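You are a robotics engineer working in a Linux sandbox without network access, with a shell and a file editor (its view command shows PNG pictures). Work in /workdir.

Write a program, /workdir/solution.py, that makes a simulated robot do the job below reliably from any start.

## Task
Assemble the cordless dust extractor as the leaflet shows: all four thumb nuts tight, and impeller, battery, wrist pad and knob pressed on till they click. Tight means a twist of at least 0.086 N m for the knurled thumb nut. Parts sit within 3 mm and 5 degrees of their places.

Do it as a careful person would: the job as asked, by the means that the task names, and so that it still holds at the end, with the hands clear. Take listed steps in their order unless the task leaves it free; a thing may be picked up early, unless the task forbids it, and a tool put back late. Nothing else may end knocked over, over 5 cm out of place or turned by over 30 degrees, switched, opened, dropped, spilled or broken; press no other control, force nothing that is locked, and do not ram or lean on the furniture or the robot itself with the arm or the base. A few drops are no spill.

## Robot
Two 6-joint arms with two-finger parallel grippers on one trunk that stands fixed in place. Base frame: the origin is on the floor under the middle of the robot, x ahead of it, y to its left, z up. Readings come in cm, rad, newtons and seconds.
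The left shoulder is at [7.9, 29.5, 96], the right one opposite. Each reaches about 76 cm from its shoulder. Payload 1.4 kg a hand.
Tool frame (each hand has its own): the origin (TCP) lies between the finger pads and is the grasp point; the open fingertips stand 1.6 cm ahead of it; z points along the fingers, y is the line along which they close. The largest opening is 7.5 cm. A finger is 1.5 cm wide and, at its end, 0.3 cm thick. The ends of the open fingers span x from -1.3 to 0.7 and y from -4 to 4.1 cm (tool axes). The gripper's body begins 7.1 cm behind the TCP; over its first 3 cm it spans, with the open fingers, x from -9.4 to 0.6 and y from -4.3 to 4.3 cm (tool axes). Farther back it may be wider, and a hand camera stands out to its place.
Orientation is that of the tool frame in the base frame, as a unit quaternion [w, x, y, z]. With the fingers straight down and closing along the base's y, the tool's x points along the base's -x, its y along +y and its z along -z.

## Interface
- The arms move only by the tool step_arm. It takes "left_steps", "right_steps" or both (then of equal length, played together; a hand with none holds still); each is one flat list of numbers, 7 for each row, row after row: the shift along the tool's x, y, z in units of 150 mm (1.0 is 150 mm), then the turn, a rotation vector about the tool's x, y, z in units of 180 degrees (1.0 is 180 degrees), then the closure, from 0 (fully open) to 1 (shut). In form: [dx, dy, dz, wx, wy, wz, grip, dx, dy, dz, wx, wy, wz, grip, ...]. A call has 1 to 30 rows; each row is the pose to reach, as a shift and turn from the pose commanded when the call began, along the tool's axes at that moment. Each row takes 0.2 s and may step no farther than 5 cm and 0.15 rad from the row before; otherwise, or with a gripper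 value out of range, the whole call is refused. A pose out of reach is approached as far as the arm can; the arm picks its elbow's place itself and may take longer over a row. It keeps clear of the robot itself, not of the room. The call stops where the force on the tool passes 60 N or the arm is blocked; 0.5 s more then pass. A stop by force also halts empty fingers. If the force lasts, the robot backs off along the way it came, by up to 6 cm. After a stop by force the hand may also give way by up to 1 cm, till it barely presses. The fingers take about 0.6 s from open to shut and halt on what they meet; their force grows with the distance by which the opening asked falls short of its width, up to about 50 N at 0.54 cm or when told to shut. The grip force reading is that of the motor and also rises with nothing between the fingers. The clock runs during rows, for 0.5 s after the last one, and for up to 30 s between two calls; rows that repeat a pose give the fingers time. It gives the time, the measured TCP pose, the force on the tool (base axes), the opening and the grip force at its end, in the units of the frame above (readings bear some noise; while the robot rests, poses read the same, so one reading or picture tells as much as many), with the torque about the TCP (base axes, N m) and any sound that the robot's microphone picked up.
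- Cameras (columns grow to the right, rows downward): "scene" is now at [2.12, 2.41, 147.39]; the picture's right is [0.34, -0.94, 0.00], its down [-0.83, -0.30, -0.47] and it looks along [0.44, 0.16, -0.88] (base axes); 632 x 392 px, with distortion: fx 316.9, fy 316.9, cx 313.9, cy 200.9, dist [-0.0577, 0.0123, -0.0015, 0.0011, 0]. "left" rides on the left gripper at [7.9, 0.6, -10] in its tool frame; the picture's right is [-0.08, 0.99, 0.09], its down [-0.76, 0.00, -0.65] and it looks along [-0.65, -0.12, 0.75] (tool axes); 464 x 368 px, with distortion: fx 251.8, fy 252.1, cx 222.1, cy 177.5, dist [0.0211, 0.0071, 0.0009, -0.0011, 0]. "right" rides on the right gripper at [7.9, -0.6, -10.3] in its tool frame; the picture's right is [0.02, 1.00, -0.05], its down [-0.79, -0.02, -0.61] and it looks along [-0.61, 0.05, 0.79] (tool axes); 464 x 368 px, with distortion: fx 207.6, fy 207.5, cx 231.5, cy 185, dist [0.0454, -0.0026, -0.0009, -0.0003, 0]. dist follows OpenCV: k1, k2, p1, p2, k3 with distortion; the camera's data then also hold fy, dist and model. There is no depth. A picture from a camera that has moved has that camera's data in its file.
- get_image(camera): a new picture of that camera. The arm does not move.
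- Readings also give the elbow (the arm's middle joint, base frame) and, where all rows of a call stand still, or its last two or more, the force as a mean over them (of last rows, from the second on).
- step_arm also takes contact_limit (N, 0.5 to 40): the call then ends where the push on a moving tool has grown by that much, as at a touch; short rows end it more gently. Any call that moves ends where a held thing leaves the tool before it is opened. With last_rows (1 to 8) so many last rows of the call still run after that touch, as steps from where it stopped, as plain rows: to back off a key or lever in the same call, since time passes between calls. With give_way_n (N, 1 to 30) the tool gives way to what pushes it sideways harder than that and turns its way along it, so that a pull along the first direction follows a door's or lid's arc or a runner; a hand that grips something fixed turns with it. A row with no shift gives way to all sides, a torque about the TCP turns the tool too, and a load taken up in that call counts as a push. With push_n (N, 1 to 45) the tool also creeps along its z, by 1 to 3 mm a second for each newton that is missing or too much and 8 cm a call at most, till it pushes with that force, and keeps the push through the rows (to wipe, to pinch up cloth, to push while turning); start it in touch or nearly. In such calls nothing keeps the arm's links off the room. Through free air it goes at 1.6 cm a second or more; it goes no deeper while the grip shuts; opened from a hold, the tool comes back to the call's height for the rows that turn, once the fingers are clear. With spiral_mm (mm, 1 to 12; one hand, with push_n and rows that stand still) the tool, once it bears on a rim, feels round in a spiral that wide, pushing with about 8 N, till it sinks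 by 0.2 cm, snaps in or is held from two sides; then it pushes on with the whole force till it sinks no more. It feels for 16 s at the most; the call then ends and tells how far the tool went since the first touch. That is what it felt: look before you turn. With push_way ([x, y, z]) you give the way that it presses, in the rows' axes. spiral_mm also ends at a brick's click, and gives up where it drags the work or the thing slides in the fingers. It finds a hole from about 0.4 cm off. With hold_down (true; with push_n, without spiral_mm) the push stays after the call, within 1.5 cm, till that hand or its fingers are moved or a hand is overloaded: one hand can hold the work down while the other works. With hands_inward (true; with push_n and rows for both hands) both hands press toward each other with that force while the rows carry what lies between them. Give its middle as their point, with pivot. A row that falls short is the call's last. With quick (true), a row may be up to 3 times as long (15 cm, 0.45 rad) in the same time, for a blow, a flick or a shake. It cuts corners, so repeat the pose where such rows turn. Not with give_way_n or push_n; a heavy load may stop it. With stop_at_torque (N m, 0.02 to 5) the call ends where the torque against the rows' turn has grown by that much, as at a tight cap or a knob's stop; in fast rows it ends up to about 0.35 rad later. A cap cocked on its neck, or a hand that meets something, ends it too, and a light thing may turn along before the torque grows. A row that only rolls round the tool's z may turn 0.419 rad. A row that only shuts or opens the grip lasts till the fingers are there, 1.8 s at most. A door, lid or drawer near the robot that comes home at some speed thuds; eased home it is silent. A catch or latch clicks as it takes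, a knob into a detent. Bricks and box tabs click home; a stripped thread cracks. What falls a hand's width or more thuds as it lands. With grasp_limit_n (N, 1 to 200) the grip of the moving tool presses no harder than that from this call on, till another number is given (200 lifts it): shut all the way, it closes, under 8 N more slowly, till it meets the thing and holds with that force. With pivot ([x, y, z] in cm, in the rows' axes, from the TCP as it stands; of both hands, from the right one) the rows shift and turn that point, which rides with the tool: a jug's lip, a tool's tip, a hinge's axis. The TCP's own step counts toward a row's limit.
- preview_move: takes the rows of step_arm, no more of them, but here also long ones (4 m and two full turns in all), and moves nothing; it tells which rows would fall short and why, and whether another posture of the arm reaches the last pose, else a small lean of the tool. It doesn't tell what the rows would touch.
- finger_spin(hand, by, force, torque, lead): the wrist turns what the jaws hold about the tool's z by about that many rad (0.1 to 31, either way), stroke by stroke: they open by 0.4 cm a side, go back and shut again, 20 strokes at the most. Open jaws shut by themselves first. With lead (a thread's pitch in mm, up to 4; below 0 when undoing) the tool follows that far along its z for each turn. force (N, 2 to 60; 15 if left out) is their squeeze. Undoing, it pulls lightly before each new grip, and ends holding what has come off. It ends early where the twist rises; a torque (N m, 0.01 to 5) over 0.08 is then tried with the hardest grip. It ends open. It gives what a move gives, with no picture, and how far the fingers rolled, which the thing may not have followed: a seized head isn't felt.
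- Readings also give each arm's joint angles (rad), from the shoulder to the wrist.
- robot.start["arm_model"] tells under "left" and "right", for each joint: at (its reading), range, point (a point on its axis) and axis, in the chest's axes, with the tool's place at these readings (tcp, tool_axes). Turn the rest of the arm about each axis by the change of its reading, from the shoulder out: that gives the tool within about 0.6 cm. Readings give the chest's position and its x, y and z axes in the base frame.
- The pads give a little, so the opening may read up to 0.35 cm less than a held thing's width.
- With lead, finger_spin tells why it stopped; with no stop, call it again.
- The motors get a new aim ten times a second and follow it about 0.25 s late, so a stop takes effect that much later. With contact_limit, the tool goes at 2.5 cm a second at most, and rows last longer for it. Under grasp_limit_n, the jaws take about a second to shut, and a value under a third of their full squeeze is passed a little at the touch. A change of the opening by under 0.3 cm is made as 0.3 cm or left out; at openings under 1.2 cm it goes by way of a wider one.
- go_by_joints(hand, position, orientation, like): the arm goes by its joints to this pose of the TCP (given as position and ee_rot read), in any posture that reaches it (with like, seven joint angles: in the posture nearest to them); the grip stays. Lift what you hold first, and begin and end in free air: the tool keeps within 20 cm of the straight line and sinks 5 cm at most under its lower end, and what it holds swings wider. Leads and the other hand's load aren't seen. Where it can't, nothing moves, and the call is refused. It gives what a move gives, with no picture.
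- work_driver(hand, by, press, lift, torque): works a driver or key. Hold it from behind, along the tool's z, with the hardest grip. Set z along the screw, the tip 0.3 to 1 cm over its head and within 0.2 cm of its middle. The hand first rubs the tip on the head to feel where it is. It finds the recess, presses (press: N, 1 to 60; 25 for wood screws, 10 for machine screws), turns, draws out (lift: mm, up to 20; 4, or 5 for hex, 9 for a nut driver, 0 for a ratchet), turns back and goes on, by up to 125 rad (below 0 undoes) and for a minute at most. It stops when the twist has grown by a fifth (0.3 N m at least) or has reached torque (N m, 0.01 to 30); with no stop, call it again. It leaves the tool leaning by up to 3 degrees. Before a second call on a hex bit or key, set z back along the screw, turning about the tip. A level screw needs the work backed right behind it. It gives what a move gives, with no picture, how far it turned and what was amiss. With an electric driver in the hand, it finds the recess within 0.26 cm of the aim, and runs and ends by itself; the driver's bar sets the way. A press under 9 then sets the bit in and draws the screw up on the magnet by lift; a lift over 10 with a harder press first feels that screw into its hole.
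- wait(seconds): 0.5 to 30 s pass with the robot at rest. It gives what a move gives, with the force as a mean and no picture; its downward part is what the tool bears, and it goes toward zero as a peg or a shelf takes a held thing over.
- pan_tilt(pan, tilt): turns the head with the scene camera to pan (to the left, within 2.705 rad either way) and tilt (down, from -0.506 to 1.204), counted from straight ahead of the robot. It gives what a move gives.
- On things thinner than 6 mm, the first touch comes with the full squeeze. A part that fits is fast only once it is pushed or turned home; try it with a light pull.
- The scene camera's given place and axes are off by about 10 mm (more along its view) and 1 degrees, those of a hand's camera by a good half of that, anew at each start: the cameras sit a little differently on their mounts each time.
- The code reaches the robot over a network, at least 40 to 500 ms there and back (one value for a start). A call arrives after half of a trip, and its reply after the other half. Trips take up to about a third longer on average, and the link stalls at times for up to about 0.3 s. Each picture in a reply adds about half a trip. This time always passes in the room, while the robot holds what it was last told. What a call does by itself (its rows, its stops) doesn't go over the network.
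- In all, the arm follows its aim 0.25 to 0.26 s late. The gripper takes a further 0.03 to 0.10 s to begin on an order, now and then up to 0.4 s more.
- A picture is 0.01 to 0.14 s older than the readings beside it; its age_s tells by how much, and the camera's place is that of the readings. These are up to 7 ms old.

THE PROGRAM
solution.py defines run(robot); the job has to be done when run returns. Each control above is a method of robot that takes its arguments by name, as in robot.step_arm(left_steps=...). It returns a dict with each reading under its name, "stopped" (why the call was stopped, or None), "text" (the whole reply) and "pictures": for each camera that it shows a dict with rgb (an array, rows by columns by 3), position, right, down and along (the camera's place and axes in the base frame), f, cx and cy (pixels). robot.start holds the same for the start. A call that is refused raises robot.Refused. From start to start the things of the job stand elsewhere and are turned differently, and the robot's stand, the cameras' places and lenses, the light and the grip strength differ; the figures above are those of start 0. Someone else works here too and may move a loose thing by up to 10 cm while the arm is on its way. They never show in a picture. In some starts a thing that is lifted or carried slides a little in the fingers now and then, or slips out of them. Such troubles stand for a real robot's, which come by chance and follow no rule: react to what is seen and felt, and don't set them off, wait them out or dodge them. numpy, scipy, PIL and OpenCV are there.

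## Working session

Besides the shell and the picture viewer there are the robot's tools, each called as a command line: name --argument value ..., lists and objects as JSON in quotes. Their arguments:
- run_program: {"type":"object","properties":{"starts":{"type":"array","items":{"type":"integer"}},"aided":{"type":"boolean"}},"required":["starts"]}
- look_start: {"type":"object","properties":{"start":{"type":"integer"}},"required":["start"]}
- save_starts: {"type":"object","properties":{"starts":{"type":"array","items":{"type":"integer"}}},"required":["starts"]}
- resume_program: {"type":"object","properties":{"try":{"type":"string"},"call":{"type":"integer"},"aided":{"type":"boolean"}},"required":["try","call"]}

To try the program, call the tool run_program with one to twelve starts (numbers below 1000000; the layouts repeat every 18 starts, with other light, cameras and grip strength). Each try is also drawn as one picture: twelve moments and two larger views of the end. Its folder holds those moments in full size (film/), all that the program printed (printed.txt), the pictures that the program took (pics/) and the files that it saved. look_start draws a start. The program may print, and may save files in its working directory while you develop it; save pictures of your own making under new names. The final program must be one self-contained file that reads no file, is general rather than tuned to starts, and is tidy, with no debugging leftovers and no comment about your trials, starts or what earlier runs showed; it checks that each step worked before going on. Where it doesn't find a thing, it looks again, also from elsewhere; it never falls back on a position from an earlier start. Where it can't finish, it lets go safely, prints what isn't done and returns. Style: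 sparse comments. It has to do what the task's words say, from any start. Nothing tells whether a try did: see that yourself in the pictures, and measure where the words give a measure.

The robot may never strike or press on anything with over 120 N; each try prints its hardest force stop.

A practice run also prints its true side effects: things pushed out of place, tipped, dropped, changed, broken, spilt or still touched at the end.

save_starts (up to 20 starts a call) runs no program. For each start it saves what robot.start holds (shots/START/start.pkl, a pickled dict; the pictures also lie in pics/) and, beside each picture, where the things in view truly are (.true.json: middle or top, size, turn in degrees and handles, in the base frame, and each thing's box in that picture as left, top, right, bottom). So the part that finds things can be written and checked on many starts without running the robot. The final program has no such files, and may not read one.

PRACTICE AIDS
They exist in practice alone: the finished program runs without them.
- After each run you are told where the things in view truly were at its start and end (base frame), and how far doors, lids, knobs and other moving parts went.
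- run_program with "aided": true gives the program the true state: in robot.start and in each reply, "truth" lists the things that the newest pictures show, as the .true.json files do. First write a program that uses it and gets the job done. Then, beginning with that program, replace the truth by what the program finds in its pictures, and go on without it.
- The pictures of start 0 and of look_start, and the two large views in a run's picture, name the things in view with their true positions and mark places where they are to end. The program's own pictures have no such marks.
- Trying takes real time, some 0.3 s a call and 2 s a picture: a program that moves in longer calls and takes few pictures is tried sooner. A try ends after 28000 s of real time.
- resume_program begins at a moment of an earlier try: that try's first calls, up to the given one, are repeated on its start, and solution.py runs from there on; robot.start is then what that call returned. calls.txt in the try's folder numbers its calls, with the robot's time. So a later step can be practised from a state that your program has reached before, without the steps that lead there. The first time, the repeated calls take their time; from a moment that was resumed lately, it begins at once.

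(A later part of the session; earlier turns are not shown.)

```bash
cd /workdir; cat src/e_arm.py src/d_kin.py
```

```text
# ---------------------------------------------------------------- one arm

class Trouble(Exception):
    """A step did not go as planned."""


class Arm:
    """Drives an arm by its joints, allowing for their friction and play. q is where the links stand."""

    PLAY = np.array([2.6, 1.0, 0.3, 0.8, 1.8, 2.0]) * 1e-3
    DRAG = np.array([8, 30, 15, 17, 18, 20]) * 1e-3
    STIFFNESS = np.array([80, 80, 80, 10, 10, 10.0])

    def __init__(self, robot, hand, sounds):
        self.robot, self.hand, self.side = robot, hand, 1 if hand == "left" else -1
        self.motor = read_joints(hand, self.side, robot.start)
        self.q, self.aim = self.motor.copy(), self.motor.copy()
        self.trail = np.outer([0, 1, -1], self.DRAG)
        self.stick = self.trail.copy()
        self.width = self.opening = robot.start[hand + "_grip_width"]
        self.first_view = View(robot.start["pictures"].get(hand) or robot.get_image(camera=hand)["pictures"][hand])
        self.cal = Calibration(self.side, inv(forward(self.side, self.q)) @ self.first_view.given)
        self.held, self.sounds, self.twist, self.bound_for = None, sounds, 0.0, self.tool
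        self.adrift = self.hemmed_in = False

    @property
    def tool(self):
        return self.cal.tool(self.q)

    def read(self, reply):
        self.reply = reply  #dev
        self.motor = read_joints(self.hand, self.side, reply)
        self.q = np.clip(self.q, self.motor - self.PLAY, self.motor + self.PLAY)
        self.width = reply[self.hand + "_grip_width"]
        self.twist = reply[self.hand + "_wrist_torque"][2]
        self.sounds.append(str(reply.get("heard", "")))
        why = reply["stopped"] or next((key for key in reply if "out of reach" in key), None)
        self.hemmed_in = "robot's body" in reply["text"]
        dev_reply(self, reply)  #dev
        if why:
            self.aim, self.adrift = self.motor.copy(), True
            raise Trouble(why)

    def resync(self):
        """After a stop, gives the robot an outright pose again for later rows to count from."""
        T = forward(self.side, self.motor)
        with contextlib.suppress(self.robot.Refused):
            reply = self.robot.go_by_joints(hand=self.hand, position=T[:3, 3].tolist(), orientation=to_quaternion(T[:3, :3]),
                                            like=np.insert(self.motor, 2, 0).tolist())
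            self.aim, self.adrift = self.motor.copy(), False
            self.read(reply)

    def play(self, aims, opening=None, **options):
        """Sends the motors through these aims."""
        self.opening = self.opening if opening is None else opening
        rows, last = [], self.aim
        for aim in aims:
            step = gap(forward(self.side, aim), forward(self.side, last))
            parts = int(max(norm(step[:3]) / 4.5, norm(step[3:]) / 0.14)) + 1
            rows += [last + (aim - last) * (k + 1) / parts for k in range(parts)]
            last = aim
        for first in range(0, len(rows), 30):
            origin, steps = inv(forward(self.side, self.aim)), []
            for self.aim in rows[first:first + 30]:
                T = origin @ forward(self.side, self.aim)
                steps += [*T[:3, 3] / 15, *rotvec(T[:3, :3]) / np.pi, np.clip(1 - self.opening / 7.5, 0, 1)]
            self.read(self.robot.step_arm(**{self.hand + "_steps": [float(x) for x in steps]}, **options))

    def ease(self, aim):
        """Nears an aim ever more slowly, so that the motors do not overshoot it."""
        self.play([aim + (self.aim - aim) * left for left in (0.5, 0.25, 0.11, 0.04, 0)])

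    def relax(self):
        """Lets a push die away."""
        self.play(np.linspace(self.aim, self.motor, 3 + int(abs(self.aim - self.motor).max() / 0.015))[1:])

    def back_off(self):
        """Draws away from the robot's own body."""
        self.play([self.aim + np.linalg.lstsq(self.jacobian(TIPS), [2, 0, 1, 0, 0, 0], rcond=None)[0]])

    def follow(self, path, opening=None, extra=0.0):
        """Leads the links along a path of joint angles, each motor aiming ahead by its friction."""
        aims, way, turn, last = [], np.zeros(6, int), self.q.copy(), self.q.copy()
        for q in path:
            now = np.where(abs(q - last) > 0.0006, np.sign(q - last), way).astype(int)
            turn = np.where(now != way, last, turn)
            way, last = now, np.where((q - last) * now > 0, q, last)
            aims.append(q + way * self.PLAY + self.trail[way, range(6)])
        before = self.motor
        self.play(np.array(aims) + extra, opening)
        ran = (abs(last - turn) > 0.02) & (abs(self.motor - before) > 0.008)
        if not np.any(extra):
            self.q = np.where(ran, self.motor - way * self.PLAY, self.q)
            lag = way * np.clip(way * (self.aim - self.motor), 0.4 * self.DRAG, 1.8 * self.DRAG)
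            self.trail[way, range(6)] += 0.5 * ran * (lag - self.trail[way, range(6)])

    def sweep(self, q0, q1, pace=4.0):
        """Rows of an even joint move in steps of up to pace cm, easing off at the end."""
        poses = [forward(self.side, q0 + (q1 - q0) * k / 6) for k in range(7)]
        steps = np.array([gap(a, b) for a, b in zip(poses[1:], poses)])
        n = int(6 * max(norm(steps[:, :3], axis=1).max(), norm(steps[:, 3:], axis=1).max() * 31) / pace) + 1
        return [q0 + (q1 - q0) * k / n for k in (*range(1, n), n - 0.4, n - 0.1, n)]

    def line(self, T, pace=2.0):
        """Rows of a straight move of the tool, as far as it can go."""
        start, path = self.tool, []
        step = gap(T, start)
        n = int(max(norm(step[:3]), 31 * norm(step[3:])) / pace) + 1
        for k in (*range(1, n), n - 0.4, n - 0.1, n):
            q = self.cal.joints(nudge(start, step * k / n), 0.02)
            if q is None:
                break
            path.append(q)
        return path or [self.q]

    def glide(self, T, opening=None, pace=2.0):
        self.follow(self.line(T, pace), opening)

    def rise(self, height, opening=None, pace=2.0):
        self.glide(above(self.tool, height), opening, pace)

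    def grip(self, opening, squeeze=200):
        self.play([self.motor] * (3 if opening else 7), opening, grasp_limit_n=float(squeeze))

    def jacobian(self, point):
        return jacobian(self.side, self.q, apply(forward(self.side, self.q), point))

    def landing(self, goal, point):
        """For a tool point that is to land as at goal by a dip of the shoulder alone:
        the miss as things stand, and the joint steps that mend it."""
        tool = self.tool
        here = apply(tool, point)
        error = np.r_[apply(goal, point) - here, gap(goal, tool)[3:]]
        J = self.jacobian(point)
        weight = np.array([100, 100, 100, 50, 50, 150])
        steps = np.linalg.lstsq(np.vstack([J * weight[:, None], np.diag([100, 0, 1e5, 20, 20, 20])]),
                                np.r_[error * weight, np.zeros(6)], rcond=None)[0]
        return error - J[:, 1] * error[2] / J[2, 1], steps

    def height(self, goal, point):
        return (apply(self.tool, point) - apply(goal, point))[2]

    def raised(self, q, height):
        """Joint angles q with the shoulder alone lifting the tool by height."""
        return q + np.eye(6)[1] * height / jacobian(self.side, q)[2, 1]

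    def undip(self, height):
        self.follow(self.sweep(self.q, self.raised(self.q, height), 1.0))

    def hover(self, goal, point, spare):
        """Comes straight down to where a short dip leads to goal."""
        q = self.cal.joints(goal)
        if q is None:
            raise Trouble("the place is out of reach")
        arc = jacobian(self.side, q)[:3, 1]
        height = np.clip(0.45 * abs(arc[2]) / norm(arc[:2]), 0.45, 0.85) + spare
        start = self.cal.tool(self.raised(q, height))
        if self.height(goal, point) < 1.5:
            self.rise(2 - self.height(goal, point), pace=1.0)
        if norm(gap(start, self.tool)[:2]) > 0.4 or self.height(goal, point) > 3.5:
            self.glide(shift(z=min(self.height(goal, point), 2.8) - height) @ start, pace=1.0)
        self.glide(start, pace=0.7)
        if self.height(goal, point) > height + 0.45:
            self.dip(shift(z=height) @ goal, point)

    def trim(self, goal, point, tolerance):
        """Mends the landing with the joints that move in fine steps."""
        for attempt in range(6):
            miss, steps = self.landing(goal, point)
            say("   trim", showgap(miss), steps * 1e3)  #dev
            way = (np.sign(steps) * (abs(steps) > [0.0012, 9, 9, tolerance / 30, tolerance / 25, 0.007])).astype(int)
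            near = norm(miss[:2]) < tolerance * (1 + 0.15 * attempt) and abs(miss[5]) < 0.009
            if near or not way.any() or self.height(goal, point) < 0.2:
                return
            wanted = np.where(way, self.q + steps + way * self.PLAY, self.motor)
            self.ease(wanted + self.stick[way, range(6)])
            lead = way * (self.stick[way, range(6)] + 0.6 * (wanted - self.motor))
            self.stick[way, range(6)] = way * np.clip(lead, 0.4 * self.DRAG, 1.8 * self.DRAG)

    def bearing(self, force, point):
        """How far ahead the motors must aim for a tool point to bear with this force."""
        return self.jacobian(point)[:3].T @ force / 100 / self.STIFFNESS

    def dip(self, goal, point, force=0.0):
        """Lowers the shoulder alone till the tool point is at its goal, and bears on it."""
        step = self.bearing(-force * UP, point)[1] - self.height(goal, point) / self.jacobian(point)[2, 1]
        aims = np.tile(self.motor, (5, 1))
        aims[:, 1] = self.q[1] + self.PLAY[1] + self.trail[1, 1] + step * np.array([0.25, 0.5, 0.75, 1, 1])
        self.play(aims)

    def lower(self, T, point):
        self.follow(self.line(T, 0.4), extra=self.bearing(-2 * UP, point))

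    def look(self):
        reply = self.robot.get_image(camera=self.hand)
        self.sounds.append(str(reply.get("heard", "")))
        if "heard" in reply: say("  !! look", reply["heard"])  #dev
        view = View(reply["pictures"][self.hand])
        view.q, view.width = self.q.copy(), self.width
        self.place(view)  #dev
        dev_view(self, view, reply)  #dev
        return self.place(view)

    def foresee(self, q):
        """A stand-in for the view from joint angles q, good for telling what it would show."""
        view = copy.copy(self.first_view)
        view.q, view.width = q, self.width
        return self.place(view)

    def place(self, view):
        view.tool = self.cal.tool(view.q)
        view.T = view.tool @ self.cal.mount
        view.fingers = (finger_shape(round(view.width, 2)), view.tool)
        return view

    def learn_fingers(self, view):
        """Notes where the camera sees its own fingers."""
        camera, view.T = view.T, self.cal.mount
        shape, prior = view.fingers[0], spread(0.8, 0.8, 1, 1)
        if self.cal.finger_fits:
            fit = Fit(view, shape, np.eye(4), prior)
        else:
            fit = search(view, shape, [shift(z=z) for z in (-0.7, 0, 0.7)], prior, radius=30, reaches=(10, 7, 4, 3, 2))
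        if fit and fit.share > 0.5:
            cov = np.linalg.inv(fit.info / 10 + prior) + np.linalg.inv(spread(0.03, 0.03, 0.3, 0.3))
            self.cal.finger_fits.append((inv(view.T) @ fit.T, np.linalg.inv(cov)))
        view.T = camera
        return fit


# ---------------------------------------------------------------- kinematics

JOINT_LOW = np.array([-2.583, -1.536, 0.36, -1.536, 0.035, -2.059])
JOINT_HIGH = np.array([3.019, 2.059, 3.054, 1.536, 3.107, 2.059])
JOINT_SQUARE = np.array([0, 0, 1, 1, 1, 0]) * np.pi / 2
LINKS = np.array([[2, 0, 0], [0, 0, 26.4], [24.5, 0, 6], [0, 0, -7.4], [0, 0, 0], [-4.4, 0, -16.63]])
FINGERS_DOWN = np.diag([-1.0, 1.0, -1.0])


def shoulder(side):
    return np.array([6.0, 30.0 * side, 96.0])


def heading(side, point):
    return np.arctan2(*(point - shoulder(side))[1::-1])


def chain(side, q):
    """The tool's pose, and a point on and the direction of each joint's axis. side is 1 for the left arm."""
    own_axes = np.array([[0, 0, -side], [0, 1, 0], [0, 1, 0], [0, 1, 0], [side, 0, 0], [0, 0, side]], float)
    R, p, points, axes = np.eye(3), shoulder(side), [], []
    for axis, angle, link in zip(own_axes, q - JOINT_SQUARE, LINKS):
        points.append(p)
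        axes.append(R @ axis)
        R = R @ rot(axis * angle)
        p = p + R @ link
    return pose(R @ FINGERS_DOWN, p), np.array(points), np.array(axes)


def forward(side, q):
    return chain(side, q)[0]


def jacobian(side, q, point=None):
    T, points, axes = chain(side, q)
    return np.c_[np.cross(axes, (T[:3, 3] if point is None else point) - points), axes].T


def inverse(side, T, margin=0.0):
    """Joint angles for a tool pose, or None where a joint would come within margin of its end."""
    M = T[:3, :3] @ FINGERS_DOWN
    wrist = T[:3, 3] - M @ LINKS[5] - shoulder(side)
    swing = np.arctan2(wrist[1], wrist[0])
    M = rot_z(-swing) @ M
    pitch, sway, roll = np.arctan2(M[0, 2], M[2, 2]), -np.arcsin(np.clip(M[1, 2], -1, 1)), np.arctan2(M[1, 0], M[1, 1])
    out = np.hypot(*wrist[:2]) - LINKS[0, 0] - LINKS[3, 2] * np.sin(pitch)
    up = wrist[2] - LINKS[3, 2] * np.cos(pitch)
    upper, fore = norm(LINKS[1]), norm(LINKS[2])
    bend = (out * out + up * up - upper ** 2 - fore ** 2) / (2 * upper * fore)
    if abs(bend) > 1:
        return None
    bend = np.arccos(bend)
    lift = np.arctan2(out, up) - np.arctan2(fore * np.sin(bend), upper + fore * np.cos(bend))
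    elbow = bend + np.arctan2(LINKS[2, 2], LINKS[2, 0])
    q = np.array([-side * swing, lift, elbow, pitch - lift - elbow + np.pi, side * sway + np.pi / 2, side * roll])
    return q if (q > JOINT_LOW + margin).all() and (q < JOINT_HIGH - margin).all() else None


def read_joints(hand, side, reply):
    """The joint angles of a reply, made finer by its tool pose."""
    q = np.delete(np.asarray(reply[hand + "_joint angles"], float), 2)
    told = pose(from_quaternion(reply[hand + "_ee_rot"]), reply[hand + "_position"])
    weight = np.repeat([1 / 0.012, 1 / 0.0007], 3)
    A = np.vstack([jacobian(side, q) * weight[:, None], np.eye(6) / 0.00033])
    return q + np.linalg.lstsq(A, np.r_[gap(told, forward(side, q)) * weight, np.zeros(6)], rcond=None)[0]


class Calibration:
    """How an arm truly stands for its readings: its mount, joint zeros, sag, and the camera's mount."""

    USUAL = np.r_[0, 0, 0, 0, -0.01, 0, np.zeros(6), 0, 0.0012, 0.0005, 0.008, 0.015, 0.005, np.zeros(6)]
    SPREAD = np.r_[1.3, 1.3, 1.3, 0.007, 0.009, 0.015, 0.015, 0.02, 0.015, 0.04, 0.035, 0.04,
                   1e-4, 0.001, 0.001, 0.004, 0.01, 0.005, [0.6] * 3, [0.008] * 3]
    UNSTEADY = np.array([1.5, 0.9, 0.8, 1.5, 1.8, 1.8]) * 1e-3

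    def __init__(self, side, mount):
        self.side, self.told_mount = side, mount
        self.x, self.cov = self.USUAL.copy(), np.diag(self.SPREAD ** 2)
        self.sightings, self.finger_fits = [], []

    @property
    def mount(self):
        return nudge(self.told_mount, self.x[18:])

    @property
    def base(self):
        return nudge(shift(*shoulder(self.side)), self.x[:6]) @ shift(*-shoulder(self.side))

    def weight(self, q):
        """The torque of the arm's own weight about each joint (N m)."""
        T, points, axes = chain(self.side, q)
        middles = np.vstack([(points[1:5] + points[2:]) / 2, apply(T, [-4, 0, -11])])
        masses = np.triu(np.tile([1.47, 0.98, 0.47, 0.4, 0.7], (6, 1)), -1)
        lever = masses @ middles - masses.sum(1)[:, None] * points
        return 0.0981 * (lever[:, 0] * axes[:, 1] - lever[:, 1] * axes[:, 0])

    def tool(self, q):
        return self.base @ forward(self.side, q + self.x[6:12] + self.x[12:18] * self.weight(q))

    def joints(self, T, margin=0.0, rounds=2):
        """The readings at which the tool truly has the pose T, or None."""
        true = inverse(self.side, inv(self.base) @ T, -0.11)
        if true is None:
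            return None
        q = true - self.x[6:12]
        for _ in range(rounds):
            q = true - self.x[6:12] - self.x[12:18] * self.weight(q)
        return q if (q > JOINT_LOW + margin).all() and (q < JOINT_HIGH - margin).all() else None

    def effect(self, q, point):
        """How a thing that the camera sees at point seems to move with each parameter."""
        def about(origin):
            return np.block([[np.eye(3), np.cross(point - origin, np.eye(3))], [np.zeros((3, 3)), np.eye(3)]])
        T, J = self.tool(q), jacobian(self.side, q, point)
        camera = about((T @ self.mount)[:3, 3]) @ np.kron(np.eye(2), T[:3, :3])
        return np.hstack([about(shoulder(self.side)), J, J * self.weight(q), camera])

    def wobble(self, q, point):
        J = jacobian(self.side, q, point) * self.UNSTEADY
        return J @ J.T + np.diag([0.02 ** 2] * 3 + [0.001 ** 2] * 3)

    def add(self, q, view, fit, known):
        """Notes that a thing whose pose is known was seen as fit."""
        cov = np.linalg.inv(fit.info / 4 + spread(3, 3, 20, 20)) + self.wobble(q, known[:3, 3])
        self.sightings.append((q, inv(view.T) @ fit.T, np.linalg.inv(cov), known))

    def solve(self, rounds=3):
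        for step in range(rounds):
            H = np.diag(self.SPREAD ** -2.0)
            g = H @ (self.USUAL - self.x)
            for q, seen, info, known in self.sightings:
                T = self.tool(q) @ self.mount @ seen
                A, miss = self.effect(q, T[:3, 3]), gap(known, T)
                trust = 1 / (1 + miss @ info @ miss / 30) if step else 1
                H += trust * A.T @ info @ A
                g += trust * A.T @ info @ miss
            for seen, info in self.finger_fits:
                T, A = self.mount @ seen, np.eye(6)
                A[:3, 3:] = np.cross(T[:3, 3] - self.mount[:3, 3], np.eye(3))
                H[18:, 18:] += A.T @ info @ A
                g[18:] += A.T @ info @ gap(np.eye(4), T)
            self.cov = np.linalg.inv(H)
            self.x = self.x + self.cov @ g
```

```bash
cd /workdir; cat src/g_eyes.py
```

```text
# ---------------------------------------------------------------- finding things

TABLE_HEIGHT = 74.5
SHARP_RANGE = 36
TIPPED = lattice((43 * DEG, 90 * DEG, 2), (0, 345 * DEG, 24))
WARM = 1, 0, -1
SPECKS = ((WARM, (DAMPER, NUT)), ((0.25, 0.25, 0), (NUT,)), ((-0.17, -0.17, -0.17), (KNOB,)))


def flat(T):
    return pose(rot_z(yaw_of(T)), T[:3, 3])


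def slide_to(T, z, eye):
    """T moved along the line of sight to the height z."""
    ray = T[:3, 3] - eye
    return shift(*ray * (z - T[2, 3]) / ray[2]) @ T


def find_board(view):
    """The best fit of the board to the bluish patches of a picture."""
    grid = lattice((5, 105, 201), (-75, 75, 301), (TABLE_HEIGHT, TABLE_HEIGHT, 1)).reshape(201, 301, 3)
    colour = cv2.blur(view.sample(view.project(grid)), (3, 3))
    blue = (colour[..., 2] - colour[..., 0]) / (colour.sum(2) + 60)
    guesses = []
    for share in (88, 90, 92):
        mask = cv2.morphologyEx(np.uint8(blue > np.percentile(blue, share)), cv2.MORPH_OPEN, np.ones((3, 3)))
        _, labels, stats, _ = cv2.connectedComponentsWithStats(mask)
        middle, (a, b), angle = cv2.minAreaRect(np.float32(grid[labels == 1 + stats[1:, 4].argmax()][:, :2]))
        yaw = wrap((angle + 90 * (a > b)) * DEG, np.pi)
        guesses += [pose(rot_z(yaw + k * 1.5 * DEG), (*middle, TABLE_HEIGHT + z)) for k in range(-2, 3) for z in (-2, 0, 2)]
    return search(view, BOARD.shape, guesses, spread(2, 1, 0.5, 3), radius=40, tries=5)


def tipped(kind, tilt, yaw):
    """The pose of a small part that rests at the origin with its top tipped toward yaw."""
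    radius, half = kind.size[0], kind.size[2] / 2
    height = max(half * abs(np.cos(tilt)) + 0.55 * radius * np.sin(tilt), radius * np.sin(tilt))
    return shift(z=height) @ spin(yaw) @ pose(rot([0, tilt, 0])) @ shift(z=-half)


def foot_of(kind, T):
    """The point on the ground under a small part."""
    middle = [0, 0, kind.size[2] / 2]
    return apply(T, middle) - apply(tipped(kind, tilt_of(T), 0), middle)


def resting(kind, T, eye, board, margin):
    """The poses in which a large part seen at T can rest: on the board, on the table, or across the board's edge."""
    table, step, poses = board[2, 3], BOARD.size[2], []
    for z in (step, 0, step / 2):
        here = slide_to(flat(T), table + z, eye)
        local = apply(inv(board), here[:3, 3])[:2]
        beyond = abs(local) - BOARD.size[:2]
        side = beyond.argmax()
        out, beyond = board[:3, side] * np.sign(local[side]), beyond[side]
        half = abs(out @ here[:3, :2]) @ np.subtract(kind.size[:2], kind.size[3]) + kind.size[3]
        if z == step and beyond < margin or z == 0 and beyond > half - margin:
            poses.append(here)
        elif z == step / 2 and -margin < beyond < half + margin:
            tilt = step / (beyond + half)
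            poses.append(nudge(slide_to(here, table + half * tilt, eye), np.r_[0, 0, 0, tilt * np.cross(UP, out)]))
    return poses


def perches(point, eye, boxes, margin):
    """Where the line of sight through a point meets the top of a box with room for a small part, the likeliest first."""
    frames, sizes = boxes
    broad = np.flatnonzero(sizes[:, :2].min(1) > 1.5)
    up, ray = frames[broad, 2], point - eye
    points = eye + np.outer((sizes[broad, 2] - up[:, :3] @ eye - up[:, 3]) / (up[:, :3] @ ray), ray)
    doubt = np.maximum(box_distances(boxes, points)[broad].diagonal(), 0.5 - box_distances(boxes, points + 0.6 * UP).min(0))
    return sorted(points[doubt < doubt.min() + margin], key=lambda p: -p[2]) if doubt.min() < 0.29 else []


def perched(kind, T, eye, boxes, margin):
    """The poses in which a small part seen at T can rest."""
    foot = foot_of(kind, T)
    return [shift(*point - foot) @ T for point in perches(foot, eye, boxes, margin)]


def specks(view, board, mix):
    """Points where something of a small part's size stands out in a mix of R, G and B."""
    grid = apply(board, lattice((-25, 17, 169), (-55, 55, 441), (1.2, 1.2, 1))).reshape(169, 441, 3)
    pixels = view.project(grid)
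    level = cv2.GaussianBlur(np.log(np.maximum(view.sample(pixels), 0) + 15) @ np.float32(mix), (0, 0), 0.8)
    for operation, size in ((cv2.MORPH_CLOSE, 7 if sum(mix) < 0 else 5), (cv2.MORPH_TOPHAT, 15), (cv2.MORPH_OPEN, 5 if sum(mix) else 3)):
        level = cv2.morphologyEx(level, operation, cv2.getStructuringElement(cv2.MORPH_ELLIPSE, (size, size)))
    level = cv2.GaussianBlur(level, (0, 0), 1.5)
    peaks = (level == cv2.dilate(level, np.ones((7, 7)))) & (level > 0.15) & view.inside(pixels, 10)
    return list(zip(level[peaks], grid[peaks]))


class Eyes(Room):
    def in_the_way(self, view, near, *skip):
        return [view.fingers, self.shelf.body] + [t.body for t in self.things if t not in skip and norm(t.T[:3, 3] - near) < 20]

    def loose(self, kind):
        return [thing for thing in self.things if thing.kind is kind and thing.seat is None]

    def missing(self, kind):
        return sum(thing.kind is kind for thing in self.things) < kind.count

    def vacant(self, point, anywhere=False):
        """Whether a part that is not yet known could lie at this point; with anywhere, also on top of a large one."""
        x, y, _ = apply(inv(self.board.T), point)
        taken = [(pose(rot_z(yaw_of(t.T)), t.middle - 15 * UP), (*t.kind.size[:2], 30, t.kind.size[3]))
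                 for t in self.things if t.kind.small or not anywhere]
        return -24 < x < 16.5 and abs(y) < 55 and not (taken and box_distances(packed(taken), point[None]).min() < 0.5)

    def find_large(self, view, kind, places):
        """The best fit of a large part within some 7 cm of any of the places, or None."""
        period = 2 * np.pi / (7 if kind is IMPELLER else kind.fold)
        eye, found, fits, tried = view.T[:3, 3], [], [], []
        for place, yaw in itertools.product(places, np.linspace(0, period, round(period / 0.2), endpoint=False)):
            if view.inside(view.project(place), -30):
                scale = view.focal[0] / norm(place - eye)
                found += match(view, kind.shape, pose(rot_z(yaw), place), [view.fingers], 7.5 * scale, 1.2 if scale < 6 else 2, 2)
        for _, T in sorted(found, key=lambda m: -m[0]):
            at = slide_to(T, self.level, eye)[:3, 3]
            if len(tried) < 10 and sum(norm(at - p) < 3 for p in tried) < 3 and self.vacant(at) and view.inside(view.project(at)):
                tried.append(at)
                fits += [Fit(view, kind.shape, rest, spread(1, 0.1, 0.5, 6), self.in_the_way(view, at), (5, 3, 2, 2))
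                         for rest in resting(kind, T, eye, self.board.T, 0.8)]
        fit = max(fits, key=merit, default=None)
        say("  large", view.n, kind.name, fit and (round(fit.share, 2), int(fit.count), show(fit.T))); dev_fit(view, kind, fit)  #dev
        return fit if fit and fit.share > 0.6 and fit.count > 30 else None

    def shows(self, view, point):
        eye = view.T[:3, 3]
        reach = first_hit(eye, unit(point + ring(0.6, 0, n=4) - eye), self.in_the_way(view, point))[0]
        return view.inside(view.project(point), 12) and reach.min() > norm(point - eye) - 1.5

    def leads(self, view, kinds, anywhere=False):
        """Points of a view that may be unknown small parts, the plainest first, each with the kinds it may be."""
        boxes = packed(self.boxes())
        found = [(strength, point, [kind for kind in kinds if kind in suits])
                 for mix, suits in SPECKS if set(kinds) & set(suits) for strength, point in specks(view, self.board.T, mix)]
        for _, point, may_be in sorted(found, key=lambda lead: -lead[0]):
            for foot in perches(point - 0.6 * UP, view.T[:3, 3] - 0.6 * UP, boxes, 0.1)[:1] or [point - 0.6 * UP]:
                if self.vacant(foot, anywhere) and self.shows(view, foot + 0.6 * UP):
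                    yield foot + 0.6 * UP, may_be

    @staticmethod
    def vote(kind, point, views, attitude, boxes):
        """How well a small part in an attitude (tilt, yaw) explains the views near a point: score, outline share, thing."""
        T, scores, fits = shift(*point - 0.6 * UP) @ tipped(kind, *attitude), [], []
        for view in views:
            radius = 1.2 * view.focal[0] / ((point - view.T[:3, 3]) @ view.T[:3, 2])
            for score, at in match(view, kind.shape, T, [view.fingers], radius, 1.0, 1):
                for rest in perched(kind, at, view.T[:3, 3], boxes, 0.1)[:1]:
                    scores.append(score)
                    fits.append(Fit(view, kind.shape, rest, spread(1, 0.03, 0.3, 3), [view.fingers], (2, 2)))
        if 2 * len(fits) < max(len(views), 1):
            return 0, 0, None
        share, best = np.mean([fit.share for fit in fits]), max(fits, key=merit)
        T = min(perched(kind, best.T, best.eye, boxes, 0.2), default=best.T,
                key=lambda at: sum(off_line(at[:3, 3], fit.eye, fit.T[:3, 3]) for fit in fits if fit is not best))
        return np.mean(scores) * share ** 2 * (0.87 if attitude[0] else 1), share, Thing(kind, T, best.eye)

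    def identify(self, kinds, point, views):
        """The best vote for a small part at a point, by the nearest views."""
        boxes = packed(self.boxes())
        near = sorted((v for v in views if self.shows(v, point) and norm(point - v.T[:3, 3]) < SHARP_RANGE),
                      key=lambda v: norm(point - v.T[:3, 3]))[:3]
        votes = [self.vote(kind, point, near, (tilt, 0), boxes) for kind in kinds for tilt in (0, np.pi)[:1 + (kind is not DAMPER)]]
        if 0.3 < max(vote[1] for vote in votes) < 0.88:
            votes += [self.vote(kind, point, near, at, boxes) for kind in kinds for at in TIPPED[24 * (kind is not NUT):]]
        score, share, thing = max(votes, key=lambda vote: vote[0])
        if share > 0.6 and thing.kind is NUT and thing.lying:  # on wood it has a faint outline, but a warmer colour
            warmth = [max((strength for strength, at in specks(view, self.board.T, WARM)
                           if off_line(at, view.T[:3, 3], thing.middle) < 0.9), default=0) for view in near]
            score += 0.3 * min(np.mean(warmth), 0.5) - 0.04
        return score, share, thing

    def find_small(self, views, kinds, anywhere=False):
        """Adds the small parts of these kinds that the views show and that are not yet known."""
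        votes, tried = [], []
        for view in views[::-1]:
            for point, may_be in self.leads(view, kinds, anywhere):
                may_be = [kind for kind in may_be if not any(kind is was and norm(point - at) < 1.2 for at, was in tried)]
                if may_be and norm(point - view.T[:3, 3]) < SHARP_RANGE:
                    tried += [(point, kind) for kind in may_be]
                    votes.append(self.identify(may_be, point, views))
        for score, share, thing in sorted((vote for vote in votes if vote[1] > 0.65), key=lambda vote: -vote[0]):
            say("  small", thing.kind.name, score, share, show(thing.T), self.vacant(thing.middle, anywhere)); DEV.setdefault("cand", []).append((score, share, thing.T, thing.kind, self.vacant(thing.middle, anywhere)))  #dev
            likely = self.vacant(thing.middle) and tilt_of(thing.T) < 0.3
            if score > (0.4 if not self.missing(thing.kind) else 0.17 if likely else 0.23) and self.vacant(thing.middle, anywhere):
                self.things.append(thing)

    def find(self, views, kind, anywhere=False):
        if kind.small:
            self.find_small(views, [kind], anywhere)
            return
        places = apply(self.board.T, lattice((-15, 11, 3), (-40, 40, 7), (BOARD.size[2], BOARD.size[2], 1)))
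        fit = max(filter(None, (self.find_large(view, kind, places) for view in views)), key=merit, default=None)
        if fit:
            self.things.append(Thing(kind, fit.T, fit.eye))

    def seek(self, kind, last_seen=None):
        """Looks about for a missing part: where it was last seen, from the head, and all over the table."""
        def pictures():
            if last_seen is not None and kind.small:
                yield self.glance(last_seen)
            view = self.overview()
            yield [view]
            points = [point for point, _ in itertools.islice(self.leads(view, [kind]), 5)]
            yield from map(self.glance, points if kind.small or last_seen is None else [last_seen])
            if not self.loose(kind):
                points = apply(self.board.T, lattice((-16, 10, 3), (-40, 40, 5), (1.5, 1.5, 1)))
                yield from map(self.glance, sorted(points, key=lambda p: -p[1] if last_seen is None else norm(p - last_seen)))

        say("SEEK", kind.name, last_seen); DEV["tag"] = "seek " + kind.name  #dev
        for views in pictures():
            self.find(views, kind, last_seen is not None)
            if not self.missing(kind):
                return

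    def take_bearings(self, pan):
        """Turns the head to the table, and sets its camera upright by the board."""
        self.robot.pan_tilt(pan=pan, tilt=1.1)
        reply = self.robot.get_image(camera="scene")
        view = View(reply["pictures"]["scene"])
        fit = find_board(view)
        if not fit or fit.share < 0.45:
            raise Trouble("the board is not in sight")
        upright = nudge(view.T, np.r_[0, 0, 0, np.cross(fit.T[:3, 2], UP)]) @ inv(view.T)
        self.board = Thing(BOARD, flat(upright @ fit.T))
        self.head = view.T = self.board.T @ inv(fit.T) @ view.T
        dev_view(None, view, reply)  #dev
        return view

    def overview(self):
        """A picture from the head; notes it if the board has slid."""
        self.park()
        reply = self.robot.get_image(camera="scene")
        view = View(reply["pictures"]["scene"])
        view.T = self.head
        guesses = [self.board.T @ spin(turn * DEG) for turn in (0, -2, 2, -4, 4)]
        fit = search(view, BOARD.shape, guesses, spread(1, 0.001, 0.001, 2), [self.shelf.body], 25)
        say("  board", fit.share, showgap(gap(fit.T, self.board.T)))  #dev
        if fit and fit.share > 0.45 and norm(gap(fit.T, self.board.T) * [1, 1, 0, 0, 0, 30]) > 0.3:
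            self.board.T = slide_to(flat(fit.T), self.board.T[2, 3], fit.eye)
        dev_view(None, view, reply)  #dev
        return view

    def look(self, arm):
        view = arm.look()
        if arm.held:
            arm.held.T = view.tool @ arm.held.grip
        return view

    def peer(self, arm, point, distance, slants, opening=None):
        """A picture of a point from the first slant (yaw, pitch, lean in degrees) that can be had, or None."""
        boxes = self.obstacles(arm)
        for yaw, pitch, lean in np.array(slants) * DEG:
            T = pose(rot_z(heading(arm.side, point) + yaw) @ rot([0, -pitch, 0]) @ rot([lean, 0, 0]) @ FINGERS_DOWN)
            T = shift(*point - apply(T @ arm.cal.mount, [0, -0.15 * distance, distance])) @ T
            T = shift(z=max(0, self.level + 12 - T[2, 3])) @ T
            q, sight = arm.cal.joints(T, 0.06), np.linspace(point, (T @ arm.cal.mount)[:3, 3], 10)[3:]
            if q is not None and self.clearance(arm, q, 7.5, boxes) > 2 and box_distances(boxes, sight).min() > 0.5:
                with contextlib.suppress(Trouble):
                    self.travel(arm, T, opening)
                    return self.look(arm)
        return None

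    def glance(self, point):
        """Pictures of a point from two sides, by the handier arm."""
        tilts = sorted(itertools.product((10, -10, 30, -30, 50, 70), (0, 20, -20, 40, -40)), key=norm)
        for arm in sorted(self.arms, key=lambda arm: norm(point - shoulder(arm.side)) - 15 * (arm is self.active)):
            looks = (self.peer(arm, point, 22, [(yaw, *tilt) for tilt in tilts], 1.6) for yaw in (-45, 45, 0))
            views = list(itertools.islice(filter(None, looks), 2))
            if views:
                return views
        return []

    def learn_chassis(self, arm, view):
        known, rough = self.chassis.T, len(arm.cal.sightings) < 3
        guesses = [known @ shift(z=z) @ spin(a * DEG) for z, a in lattice((-3, 3, 5), (-5, 5, 3))] if rough else [known]
        arm.place(view)
        fit = search(view, CHASSIS.shape, guesses, spread(2, 2, 4, 5), [view.fingers], 65 if rough else 25, 5, (9, 6, 4, 3, 2))
        say("cal", view.n, fit and (round(float(fit.share), 2), int(fit.count), showgap(gap(fit.T, known)))); dev_fit(view, CHASSIS, fit)  #dev
        if not fit or fit.share < 0.7:
            return False
        arm.cal.add(view.q, view, fit, known)
        arm.cal.solve()
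        return True

    def calibrate(self, arm):
        """Looks at the chassis from several sides to learn how the arm and its camera truly stand."""
        views, missed = [], []
        DEV["tag"] = "cal"  #dev
        for yaw, pitch, lean, opening in ((0, 0, 0, 7.5), (-35, 10, 0, 3), (-80, 15, 20, 2), (0, 25, 0, 1.6),
                                          (80, 15, -20, 2.5), (35, 10, 0, 3.5), (0, -15, 0, 5)):
            slants = [(yaw, pitch, lean), (yaw * 0.8, pitch + 10, lean * 1.3), (yaw * 0.7, pitch + 20, lean * 1.3), (yaw, pitch - 15, 0)]
            view = self.peer(arm, apply(self.chassis.T, [0, 0, DECK]), 25, slants, opening)
            if view:
                views.append(view)
                arm.learn_fingers(view)
                arm.cal.solve()
                if not self.learn_chassis(arm, view):
                    missed.append(view)
        for view in missed:
            self.learn_chassis(arm, view)
        say(arm.cal.x[:3], arm.cal.x[3:18] * 1e3, arm.cal.x[18:21], arm.cal.x[21:] * 1e3)  #dev
        if len(arm.cal.sightings) < 3:
            raise Trouble(f"the {arm.hand} hand cannot see the chassis")
        return [arm.place(view) for view in views]
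```

```bash
cd /workdir; cat src/f_room.py; sed -n 1,125p src/c_parts.py
```

```text
# ---------------------------------------------------------------- the room: what is where, and ways through it

TIPS = np.array([0, 0, 1.4])
PITCHES = np.arange(-35, 41, 5) * DEG


def grip_pose(point, yaw, pitch):
    """The tool pose with the fingertips down at point, the fingers pointing outward by pitch."""
    depth = max(0.6 * np.sin(pitch), -0.4 * np.sin(pitch)) + 0.45 * np.cos(pitch)
    return pose(rot_z(yaw) @ rot([0, -pitch, 0]) @ FINGERS_DOWN, point + depth * UP) @ shift(z=-1.15)


def above(T, rise):
    """A tool pose higher by rise, and a little farther out where it is close to the robot."""
    return shift(x=np.clip(19 - T[0, 3], 0, 1.5), z=rise) @ T


def lattice(*ranges):
    return np.array(list(itertools.product(*(np.linspace(*r) for r in ranges))))


@functools.lru_cache(64)
def finger_points(opening):
    heights, points = (-7.1, -5.5, -1.3, 1.6), []
    for z in np.linspace(1.6, -7.1, 12):
        back, thickness = np.interp(z, heights, (-9.2, -9.2, -3.2, -0.3)), np.interp(z, heights, (2.8, 2.45, 0.76, 0.3))
        points += [(x, s * (opening / 2 + y), z) for x in np.linspace(0.64, back, round(4.2 - 0.7 * z))
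                   for s in (1, -1) for y in (0, thickness)]
    return np.array(points)


# Balls (x, y, z, radius) that fill the gripper's body and its camera.
HAND = np.vstack([lattice((-8.4, -0.2, 5), (-3.2, 3.2, 4), (-7.5, -9.5, 2), (1.5, 1.5, 1)),
                  [(8, 0, -11.6, 2.7), (4, 0, -12.5, 2.5), (-4.4, 0, -13, 4), (-4.4, 0, -17, 4.5)]])
SIGHT = np.linspace((7.9, 0, -10, 0.3), (2.4, 0, -2.2, 0.5), 8)


def packed(boxes):
    """Boxes, given as pairs of a pose and a size as in Kind, made ready for box_distances."""
    return np.array([inv(T) for T, _ in boxes]), np.array([size for _, size in boxes], float)


def box_distances(boxes, points):
    frames, sizes = boxes
    x, y, z = (frames[:, :3, :3] @ points.T + frames[:, :3, 3:]).transpose(1, 0, 2)
    hx, hy, height, corner = sizes.T[..., None]
    x, y, up = abs(x) - (hx - corner), abs(y) - (hy - corner), abs(z - height / 2) - height / 2
    return outside(outside(x, y) - corner, up)


def outside(a, b):
    """The distance from a square corner, given those from its two sides."""
    return np.where((a > 0) & (b > 0), np.sqrt(a * a + b * b), np.maximum(a, b))


# The robot's own shelf and the feet of its arms, with the berth that it gives them.
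OWN_BODY = packed([(shift(z=78.9), (16.4, 45, 6.8, 0)), *((shift(6, y, 84), (5.9, 5.9, 14, 5)) for y in (30, -30))])


class Room:
    def __init__(self, robot):
        self.robot, self.sounds = robot, []
        self.arms = [Arm(robot, hand, self.sounds) for hand in ("left", "right")]
        self.board = self.chassis = self.head = self.active = None
        self.things, self.last_seen, self.spoiled = [], {}, []

    @property
    def level(self):
        return self.board.T[2, 3] + BOARD.size[2]

    @property
    def shelf(self):
        return Thing(SHELF, shift(*np.mean([arm.cal.x[:3] for arm in self.arms], 0) + 79 * UP))

    @property
    def clicked(self):
        heard = "".join(self.sounds)
        return max(heard.rfind("snap"), heard.rfind("click")) > heard.rfind("pop")

    def boxes(self, *skip):
        """The table, the board and what lies on them."""
        boxes = [(shift(z=self.board.T[2, 3] - 20), (200, 200, 20, 0))]
        for thing in (self.board, *self.things):
            if thing not in skip and thing.grip is None:
                boxes += [(thing.T @ shift(*at), size) for at, size in thing.kind.boxes or [((0, 0), thing.kind.size)]]
        return boxes

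    def obstacles(self, arm, *skip):
        leaflet = self.board.T @ shift(x=17.5) @ pose(rot([0, 33 * DEG, 0])) @ shift(x=10), (10, 24, 32, 0)
        other_hand = self.rest(-arm.side) @ shift(z=-30), (11, 7, 32, 0)
        table, _, *things = self.boxes(*skip)
        board = self.board.T, np.subtract(BOARD.size, (0.2, 0.2, 0.15, 0))  # a finger may brush its edge
        return packed([table, board, *things, leaflet, (self.shelf.T, SHELF.size), other_hand])

    @staticmethod
    def clearance(arm, q, opening, boxes, landing=False):
        """Room left round the arm and its load. When landing, what lies lower than the fingertips is no matter to them."""
        T, (told, joints, _) = arm.cal.tool(q), chain(arm.side, q)
        balls, fingers = np.vstack([HAND, SIGHT]) if landing else HAND, finger_points(round(opening, 1))
        centres = np.vstack([apply(T, balls[:, :3]), np.linspace(joints[2], joints[3], 6)])
        room = (box_distances(boxes, centres) - np.r_[balls[:, 3], [5] * 6]).min()
        if told[0, 3] < 38:
            room = min(room, (box_distances(OWN_BODY, apply(told, HAND[:, :3])) - HAND[:, 3]).min(),
                       box_distances(OWN_BODY, apply(told, fingers)).min())
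        points = apply(T, fingers)
        near = box_distances(boxes, T[None, :3, 3])[:, 0] < 20
        if landing:
            near &= boxes[0][:, 2] @ np.r_[points[points[:, 2].argmin()], 1] + 0.25 < boxes[1][:, 2]
        elif arm.held:
            hx, hy, height, _ = arm.held.kind.size
            n = int(hx) + 2
            points = np.vstack([points, apply(T @ arm.held.grip, lattice((-hx, hx, n), (-hy, hy, n), (0, height, 2)))])
        return box_distances((boxes[0][near], boxes[1][near]), points).min(initial=room)

    def strain(self, arm, T, opening, boxes, rise, care=1.0, limit=np.inf):
        """How awkward it is to land the tool at T from rise above it; inf where it cannot be done or passes limit."""
        q = arm.cal.joints(T, 0.08 * care)
        if q is None:
            return np.inf
        strain = 0.1 / min(0.4, *(q - JOINT_LOW), *(JOINT_HIGH - q)) + 0.15 / (q[2] - 0.3) ** 2 + 0.15 * q[5] ** 2
        strain += (20 / norm((T[:3, 3] - shoulder(arm.side))[:2])) ** 2
        strain += 5 * sum(norm(gap(T, was)[:2]) < 2.5 and norm(gap(T, was)[3:]) < 0.4 for was in self.spoiled)
        high = arm.cal.joints(above(T, rise), 0.055 * care) if strain + 1 / 1.2 < limit else None
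        if high is None:
            return np.inf
        room = self.clearance(arm, q, opening, boxes, True)
        if room > 0:
            room = min(room, self.clearance(arm, high, opening, boxes, True))
        return strain + 0.2 / (high[2] - 0.3) ** 2 + 1 / min(room, 1.2) if room > 0.12 * care ** 2 else np.inf

    def lifted(self, arm, q, height):
        """Joint angles near q with the tool at least this high over the board."""
        T = arm.cal.tool(q)
        out = unit((T[:3, 3] - shoulder(arm.side)) * [1, 1, 0])
        for away, pitch in ((0, 0), (0, 0.15), (-3, 0.1), (3, 0.3), (0, 0.45), (6, 0.6), (9, 0.8)):
            step = np.r_[away * out + max(0, self.level + height - T[2, 3]) * UP, pitch * np.cross(out, UP)]
            raised = arm.cal.joints(nudge(T, step), 0.05)
            if raised is not None:
                return raised
        return q

    def travel(self, arm, T, opening=None):
        """Moves the tool to T through free air."""
        if arm is not self.active:
            self.park()
            self.active, arm.adrift = arm, True
        if arm.adrift:
            arm.resync()
        arm.bound_for, goal, boxes = T, arm.cal.joints(T, 0.02), self.obstacles(arm)
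        if goal is None:
            raise Trouble("the place is out of reach")
        wide = arm.width if opening is None else max(arm.width, opening)
        ends = [(arm.cal.tool(q), self.clearance(arm, q, wide, boxes)) for q in (arm.q, goal)]

        def shortage(corners):
            worst = 0.0
            for q in (q for a, b in zip(corners, corners[1:]) for q in arm.sweep(a, b, 2.0)[:-2]):
                at = arm.cal.tool(q)[:3, 3]
                wanted = min(3, *(room - 0.3 + 0.2 * norm(at - end[:3, 3]) for end, room in ends))
                worst = max(worst, wanted - self.clearance(arm, q, wide, boxes))
            return worst

        hub = arm.cal.joints(grip_pose(np.array([33, 18 * arm.side, self.level + 19]), -0.4 * arm.side, 0.3))
        routes = [[self.lifted(arm, arm.q, h), *via, self.lifted(arm, goal, h)]
                  for h, via in ((0, ()), (6, ()), (9, ()), (11, ()), (14, ()), (17, ()), (22, ()), (15, [hub]), (22, [hub]))]
        best = np.inf, None
        for route in routes:
            corners = [arm.q, *route, goal]
            best = min(best, (shortage(corners), corners), key=lambda option: option[0])
            if best[0] == 0:
                break
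        short, corners = best
        say("travel", arm.hand, show(T), "short", short, "ends", ends[0][1], ends[1][1])  #dev
        if short > 2:
            raise Trouble("there is no free way")
        legs = [arm.sweep(a, b) for a, b in zip(corners, corners[1:]) if abs(a - b).max() > 0.002]
        arm.follow([q for leg in legs for q in leg] or [goal], opening)

    @staticmethod
    def rest(side):
        return grip_pose(np.array([26, 48 * side, 96]), 0.6 * side, 0.1)

    def park(self):
        if self.active:
            self.travel(self.active, self.rest(self.active.side))
            self.active = None


# ---------------------------------------------------------------- the parts, each with its origin under its middle

FAN, BAY, SHAFT = (0.0, 2.6), (-2.0, -6.2), (4.6, -6.2)
DECK, PLATE, STUD_TOP, SHAFT_TOP = 1.4, 1.9, 5.95, 2.6
HOLES = [(x, y) for x in (-3.575, 3.575) for y in (-3.575, 3.575)]
STUDS = [(FAN[0] + x, FAN[1] + y) for x, y in HOLES]


def chassis_shape():
    plate = [oblong(half, half, z, FAN) for half, z in ((5.45, DECK), (5.45, 1.76), (5.33, PLATE))]
    shape = [block(6.7, 9.2, DECK - 0.01, DECK, "light", corner=0.8, step=0.35),
             block(6.6, 9.1, 0, DECK - 0.1, corner=0.8, step=1), Solid(np.vstack(plate), "dark", step=0.3)]
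    for s in (1, -1):
        shape += [block(0.15, 2.2, DECK, 2.5, "dark", (BAY[0] + 3.65 * s, BAY[1])),
                  block(0.5, 0.3, DECK, DECK + 0.02, "brass", (-4.5, BAY[1] + 0.8 * s), marking=True)]
        shape += [block(1.2, 0.15, DECK, 2.5, "dark", (BAY[0] + 2.6 * s, BAY[1] + 2.05 * t)) for t in (1, -1)]
    return shape + [drum(0.2, PLATE, STUD_TOP, at=at, n=6) for at in STUDS] + [drum(0.3, DECK, SHAFT_TOP, at=SHAFT, n=6)]


@functools.lru_cache(64)
def finger_shape(width):
    cuts = [[(x, y + width / 2, z) for x in xs for y in ys] for z, xs, ys in (
        (1.37, (-0.61, 0.64), (0, 0.276)), (-1.34, (-2.88, 0.65), (0.068, 0.758)), (-5.3, (-6.95, 0.666), (0.483, 2.41)))]
    shape = []
    for s in (1, -1):
        tip, knuckle, root = np.array(cuts) * [1, s, 1]
        shape += [Solid([*tip, *knuckle], "dark", step=0.15),
                  Solid([*knuckle, *root], "dark", keep=lambda x, y, z: (x > 0) & (z > -4.5) | (z > -2), step=0.15)]
    return shape + [block(5.2, 5.5, -10, -5.3, at=(-4.4, 0), step=5)]


def four_sides(half, length, thickness):
    """Half sizes and middles of the four sides of a square."""
    return [((thickness, length)[::s], (half * t, 0)[::s]) for s in (1, -1) for t in (1, -1)]


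def frame_shape():
    shape = [block(4.05, 4.05, 0, 2.5, "dark", corner=0.48, marking=True, step=0.25), drum(1.57, 0, 0.3),
             spot(3.81, 2.5, "mirror", n=64, step=0.4), spot(3.81, 0.01, "light", n=64, step=0.4),
             turned([(1.18, 0.75), (1.18, 1.56), (1.09, 1.65)], "orange")]
    for k in range(16):
        u = ring(1, 0, n=16)[[k - 1, k], :2]
        wall = np.vstack([u * 3.88, u * np.minimum(4 / abs(u).max(1), 5.4)[:, None]])
        shape.append(Solid([(*xy, z) for xy in wall for z in (0, 2.48)], step=3))
    return shape + [spot(0.24, 2.5, "dark", at) for at in HOLES]


def impeller_shape():
    blade = [(1.6, -0.58, 0.45), (1.6, 0.285, 1.63), *np.linspace((3.6, -0.3, 0.07), (3.6, 0.415, 1.6), 4)]
    blade = [(r * np.cos(a), r * np.sin(a), z + d) for r, a, z in blade for d in (-0.04, 0.04)]
    return [turned([(1.6, 0), (1.6, 1.74), (1.35, 1.94)], "teal"), drum(0.99, 1.94, 3.15, "teal", n=16),
            *(Solid(apply(spin(k * 2 * np.pi / 7), blade), "teal", step=0.25) for k in range(7))]


def nut_shape():
    return [drum(0.48, 0, 0.36, "brass", step=0.1), drum(0.87, 0.36, 1.28, "brass", keep=lambda x, y, z: z < 1.25, step=0.1),
            drum(0.84, 1.27, 1.28, "mirror"), spot(0.21, 1.28, "dark", n=32), spot(0.21, 0.01, "dark", n=24)]


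def battery_shape():
    levels = [(3.4 - d, 1.81 - d, 0.49 - d, h) for d, z in ((0.42, 0), (0.12, 0.12), (0, 0.42)) for h in (z, 1.9 - z)]
    return [rounded(levels, "blue"), patch(2.5, 1.31, 1.9, "light")]


def pad_shape():
    cushion = [(4.01, 2.39, 1.2, 2.27), (4.01, 2.39, 1.2, 2.85), (3.92, 2.29, 1.2, 3), (3.66, 2.02, 1.2, 3.3), (2.6, 1.3, 1, 3.5)]
    return [block(4.15, 2.54, 0, 2.27, "light", corner=0.4), rounded(cushion, "pink")]


def hood_shape():
    return [block(5.8, 5.8, 0, 8.4, "white", corner=0.5, marking=True, step=0.3), patch(5.5, 5.5, 8.4, "dark", corner=0.2, step=0.3),
            *(block(*half, 0, 8.38, at=at, step=1) for half, at in four_sides(5.66, 5.58, 0.12)),
            *(block(*half, 6.76, 7.23, "pink", at, marking=True, step=0.5) for half, at in four_sides(5.8, 5.2, 0.005))]


def filter_shape():
    return [block(5.4, 5.4, 0, 0.9, "sky", corner=0.35, step=0.3), block(0.4, 2, 0.9, 2.1, "sky", marking=True),
            block(0.35, 1.9, 0.9, 2.05, step=1), *(patch(2.3, 5, 0.9, "paper", (x, 0), step=0.35) for x in (2.7, -2.7))]


def grille_shape():
    def off_spokes(x, y, z):
        return np.minimum(abs(x), abs(y)) > 0.45
    rings = ((5, "dark"), (4.63, "light"), (4.31, "dark"), (3.18, "light"), (2.86, "dark"))
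    return [block(5.8, 5.8, 0.74, 0.75, "mirror", corner=0.5, step=0.3),
            drum(1.16, 0.75, 2.03, "dark", keep=lambda x, y, z: abs(z - 1.35) < 0.5, step=0.07),
            *(patch(half, half, 0.75, paint, keep=off_spokes, step=0.7) for half, paint in rings)]


@dataclasses.dataclass(frozen=True)
class Hold:
    """The fingers come down with slack to spare, their tips at (x, y) and facing yaw, and close across width.
    One that stays lift above the usual height is a makeshift, only good for moving a thing out of a corner."""
    width: float
    x: float = 0.0
    y: float = 0.0
    yaw: float = 0.0
    slack: float = 1.4
    cost: float = 0.0
    lift: float = 0.0
    lean: float = 0.0
    give: float = 0.0

    @property
    def opening(self):
        return self.width + self.slack

    @property
    def letting_go(self):
        return self.width + min(self.slack, 0.8)

    def pose(self, floor, pitch):
        height = floor + self.lift + abs(np.sin(self.lean)) * self.opening / 2
        return pose(rot_z(self.yaw) @ rot([self.lean, 0, 0]), (self.x, self.y, height)) @ grip_pose(np.zeros(3), 0, pitch)


@dataclasses.dataclass(eq=False)
class Kind:
    """size: half length, half width, height, corner radius. fold: how many ways round it fits.
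    floor: how high the fingertips hold it. give: how much narrower it may read in the grip."""
    name: str
    shape: list
    size: tuple
    holds: tuple = ()
    fold: int = 24
```

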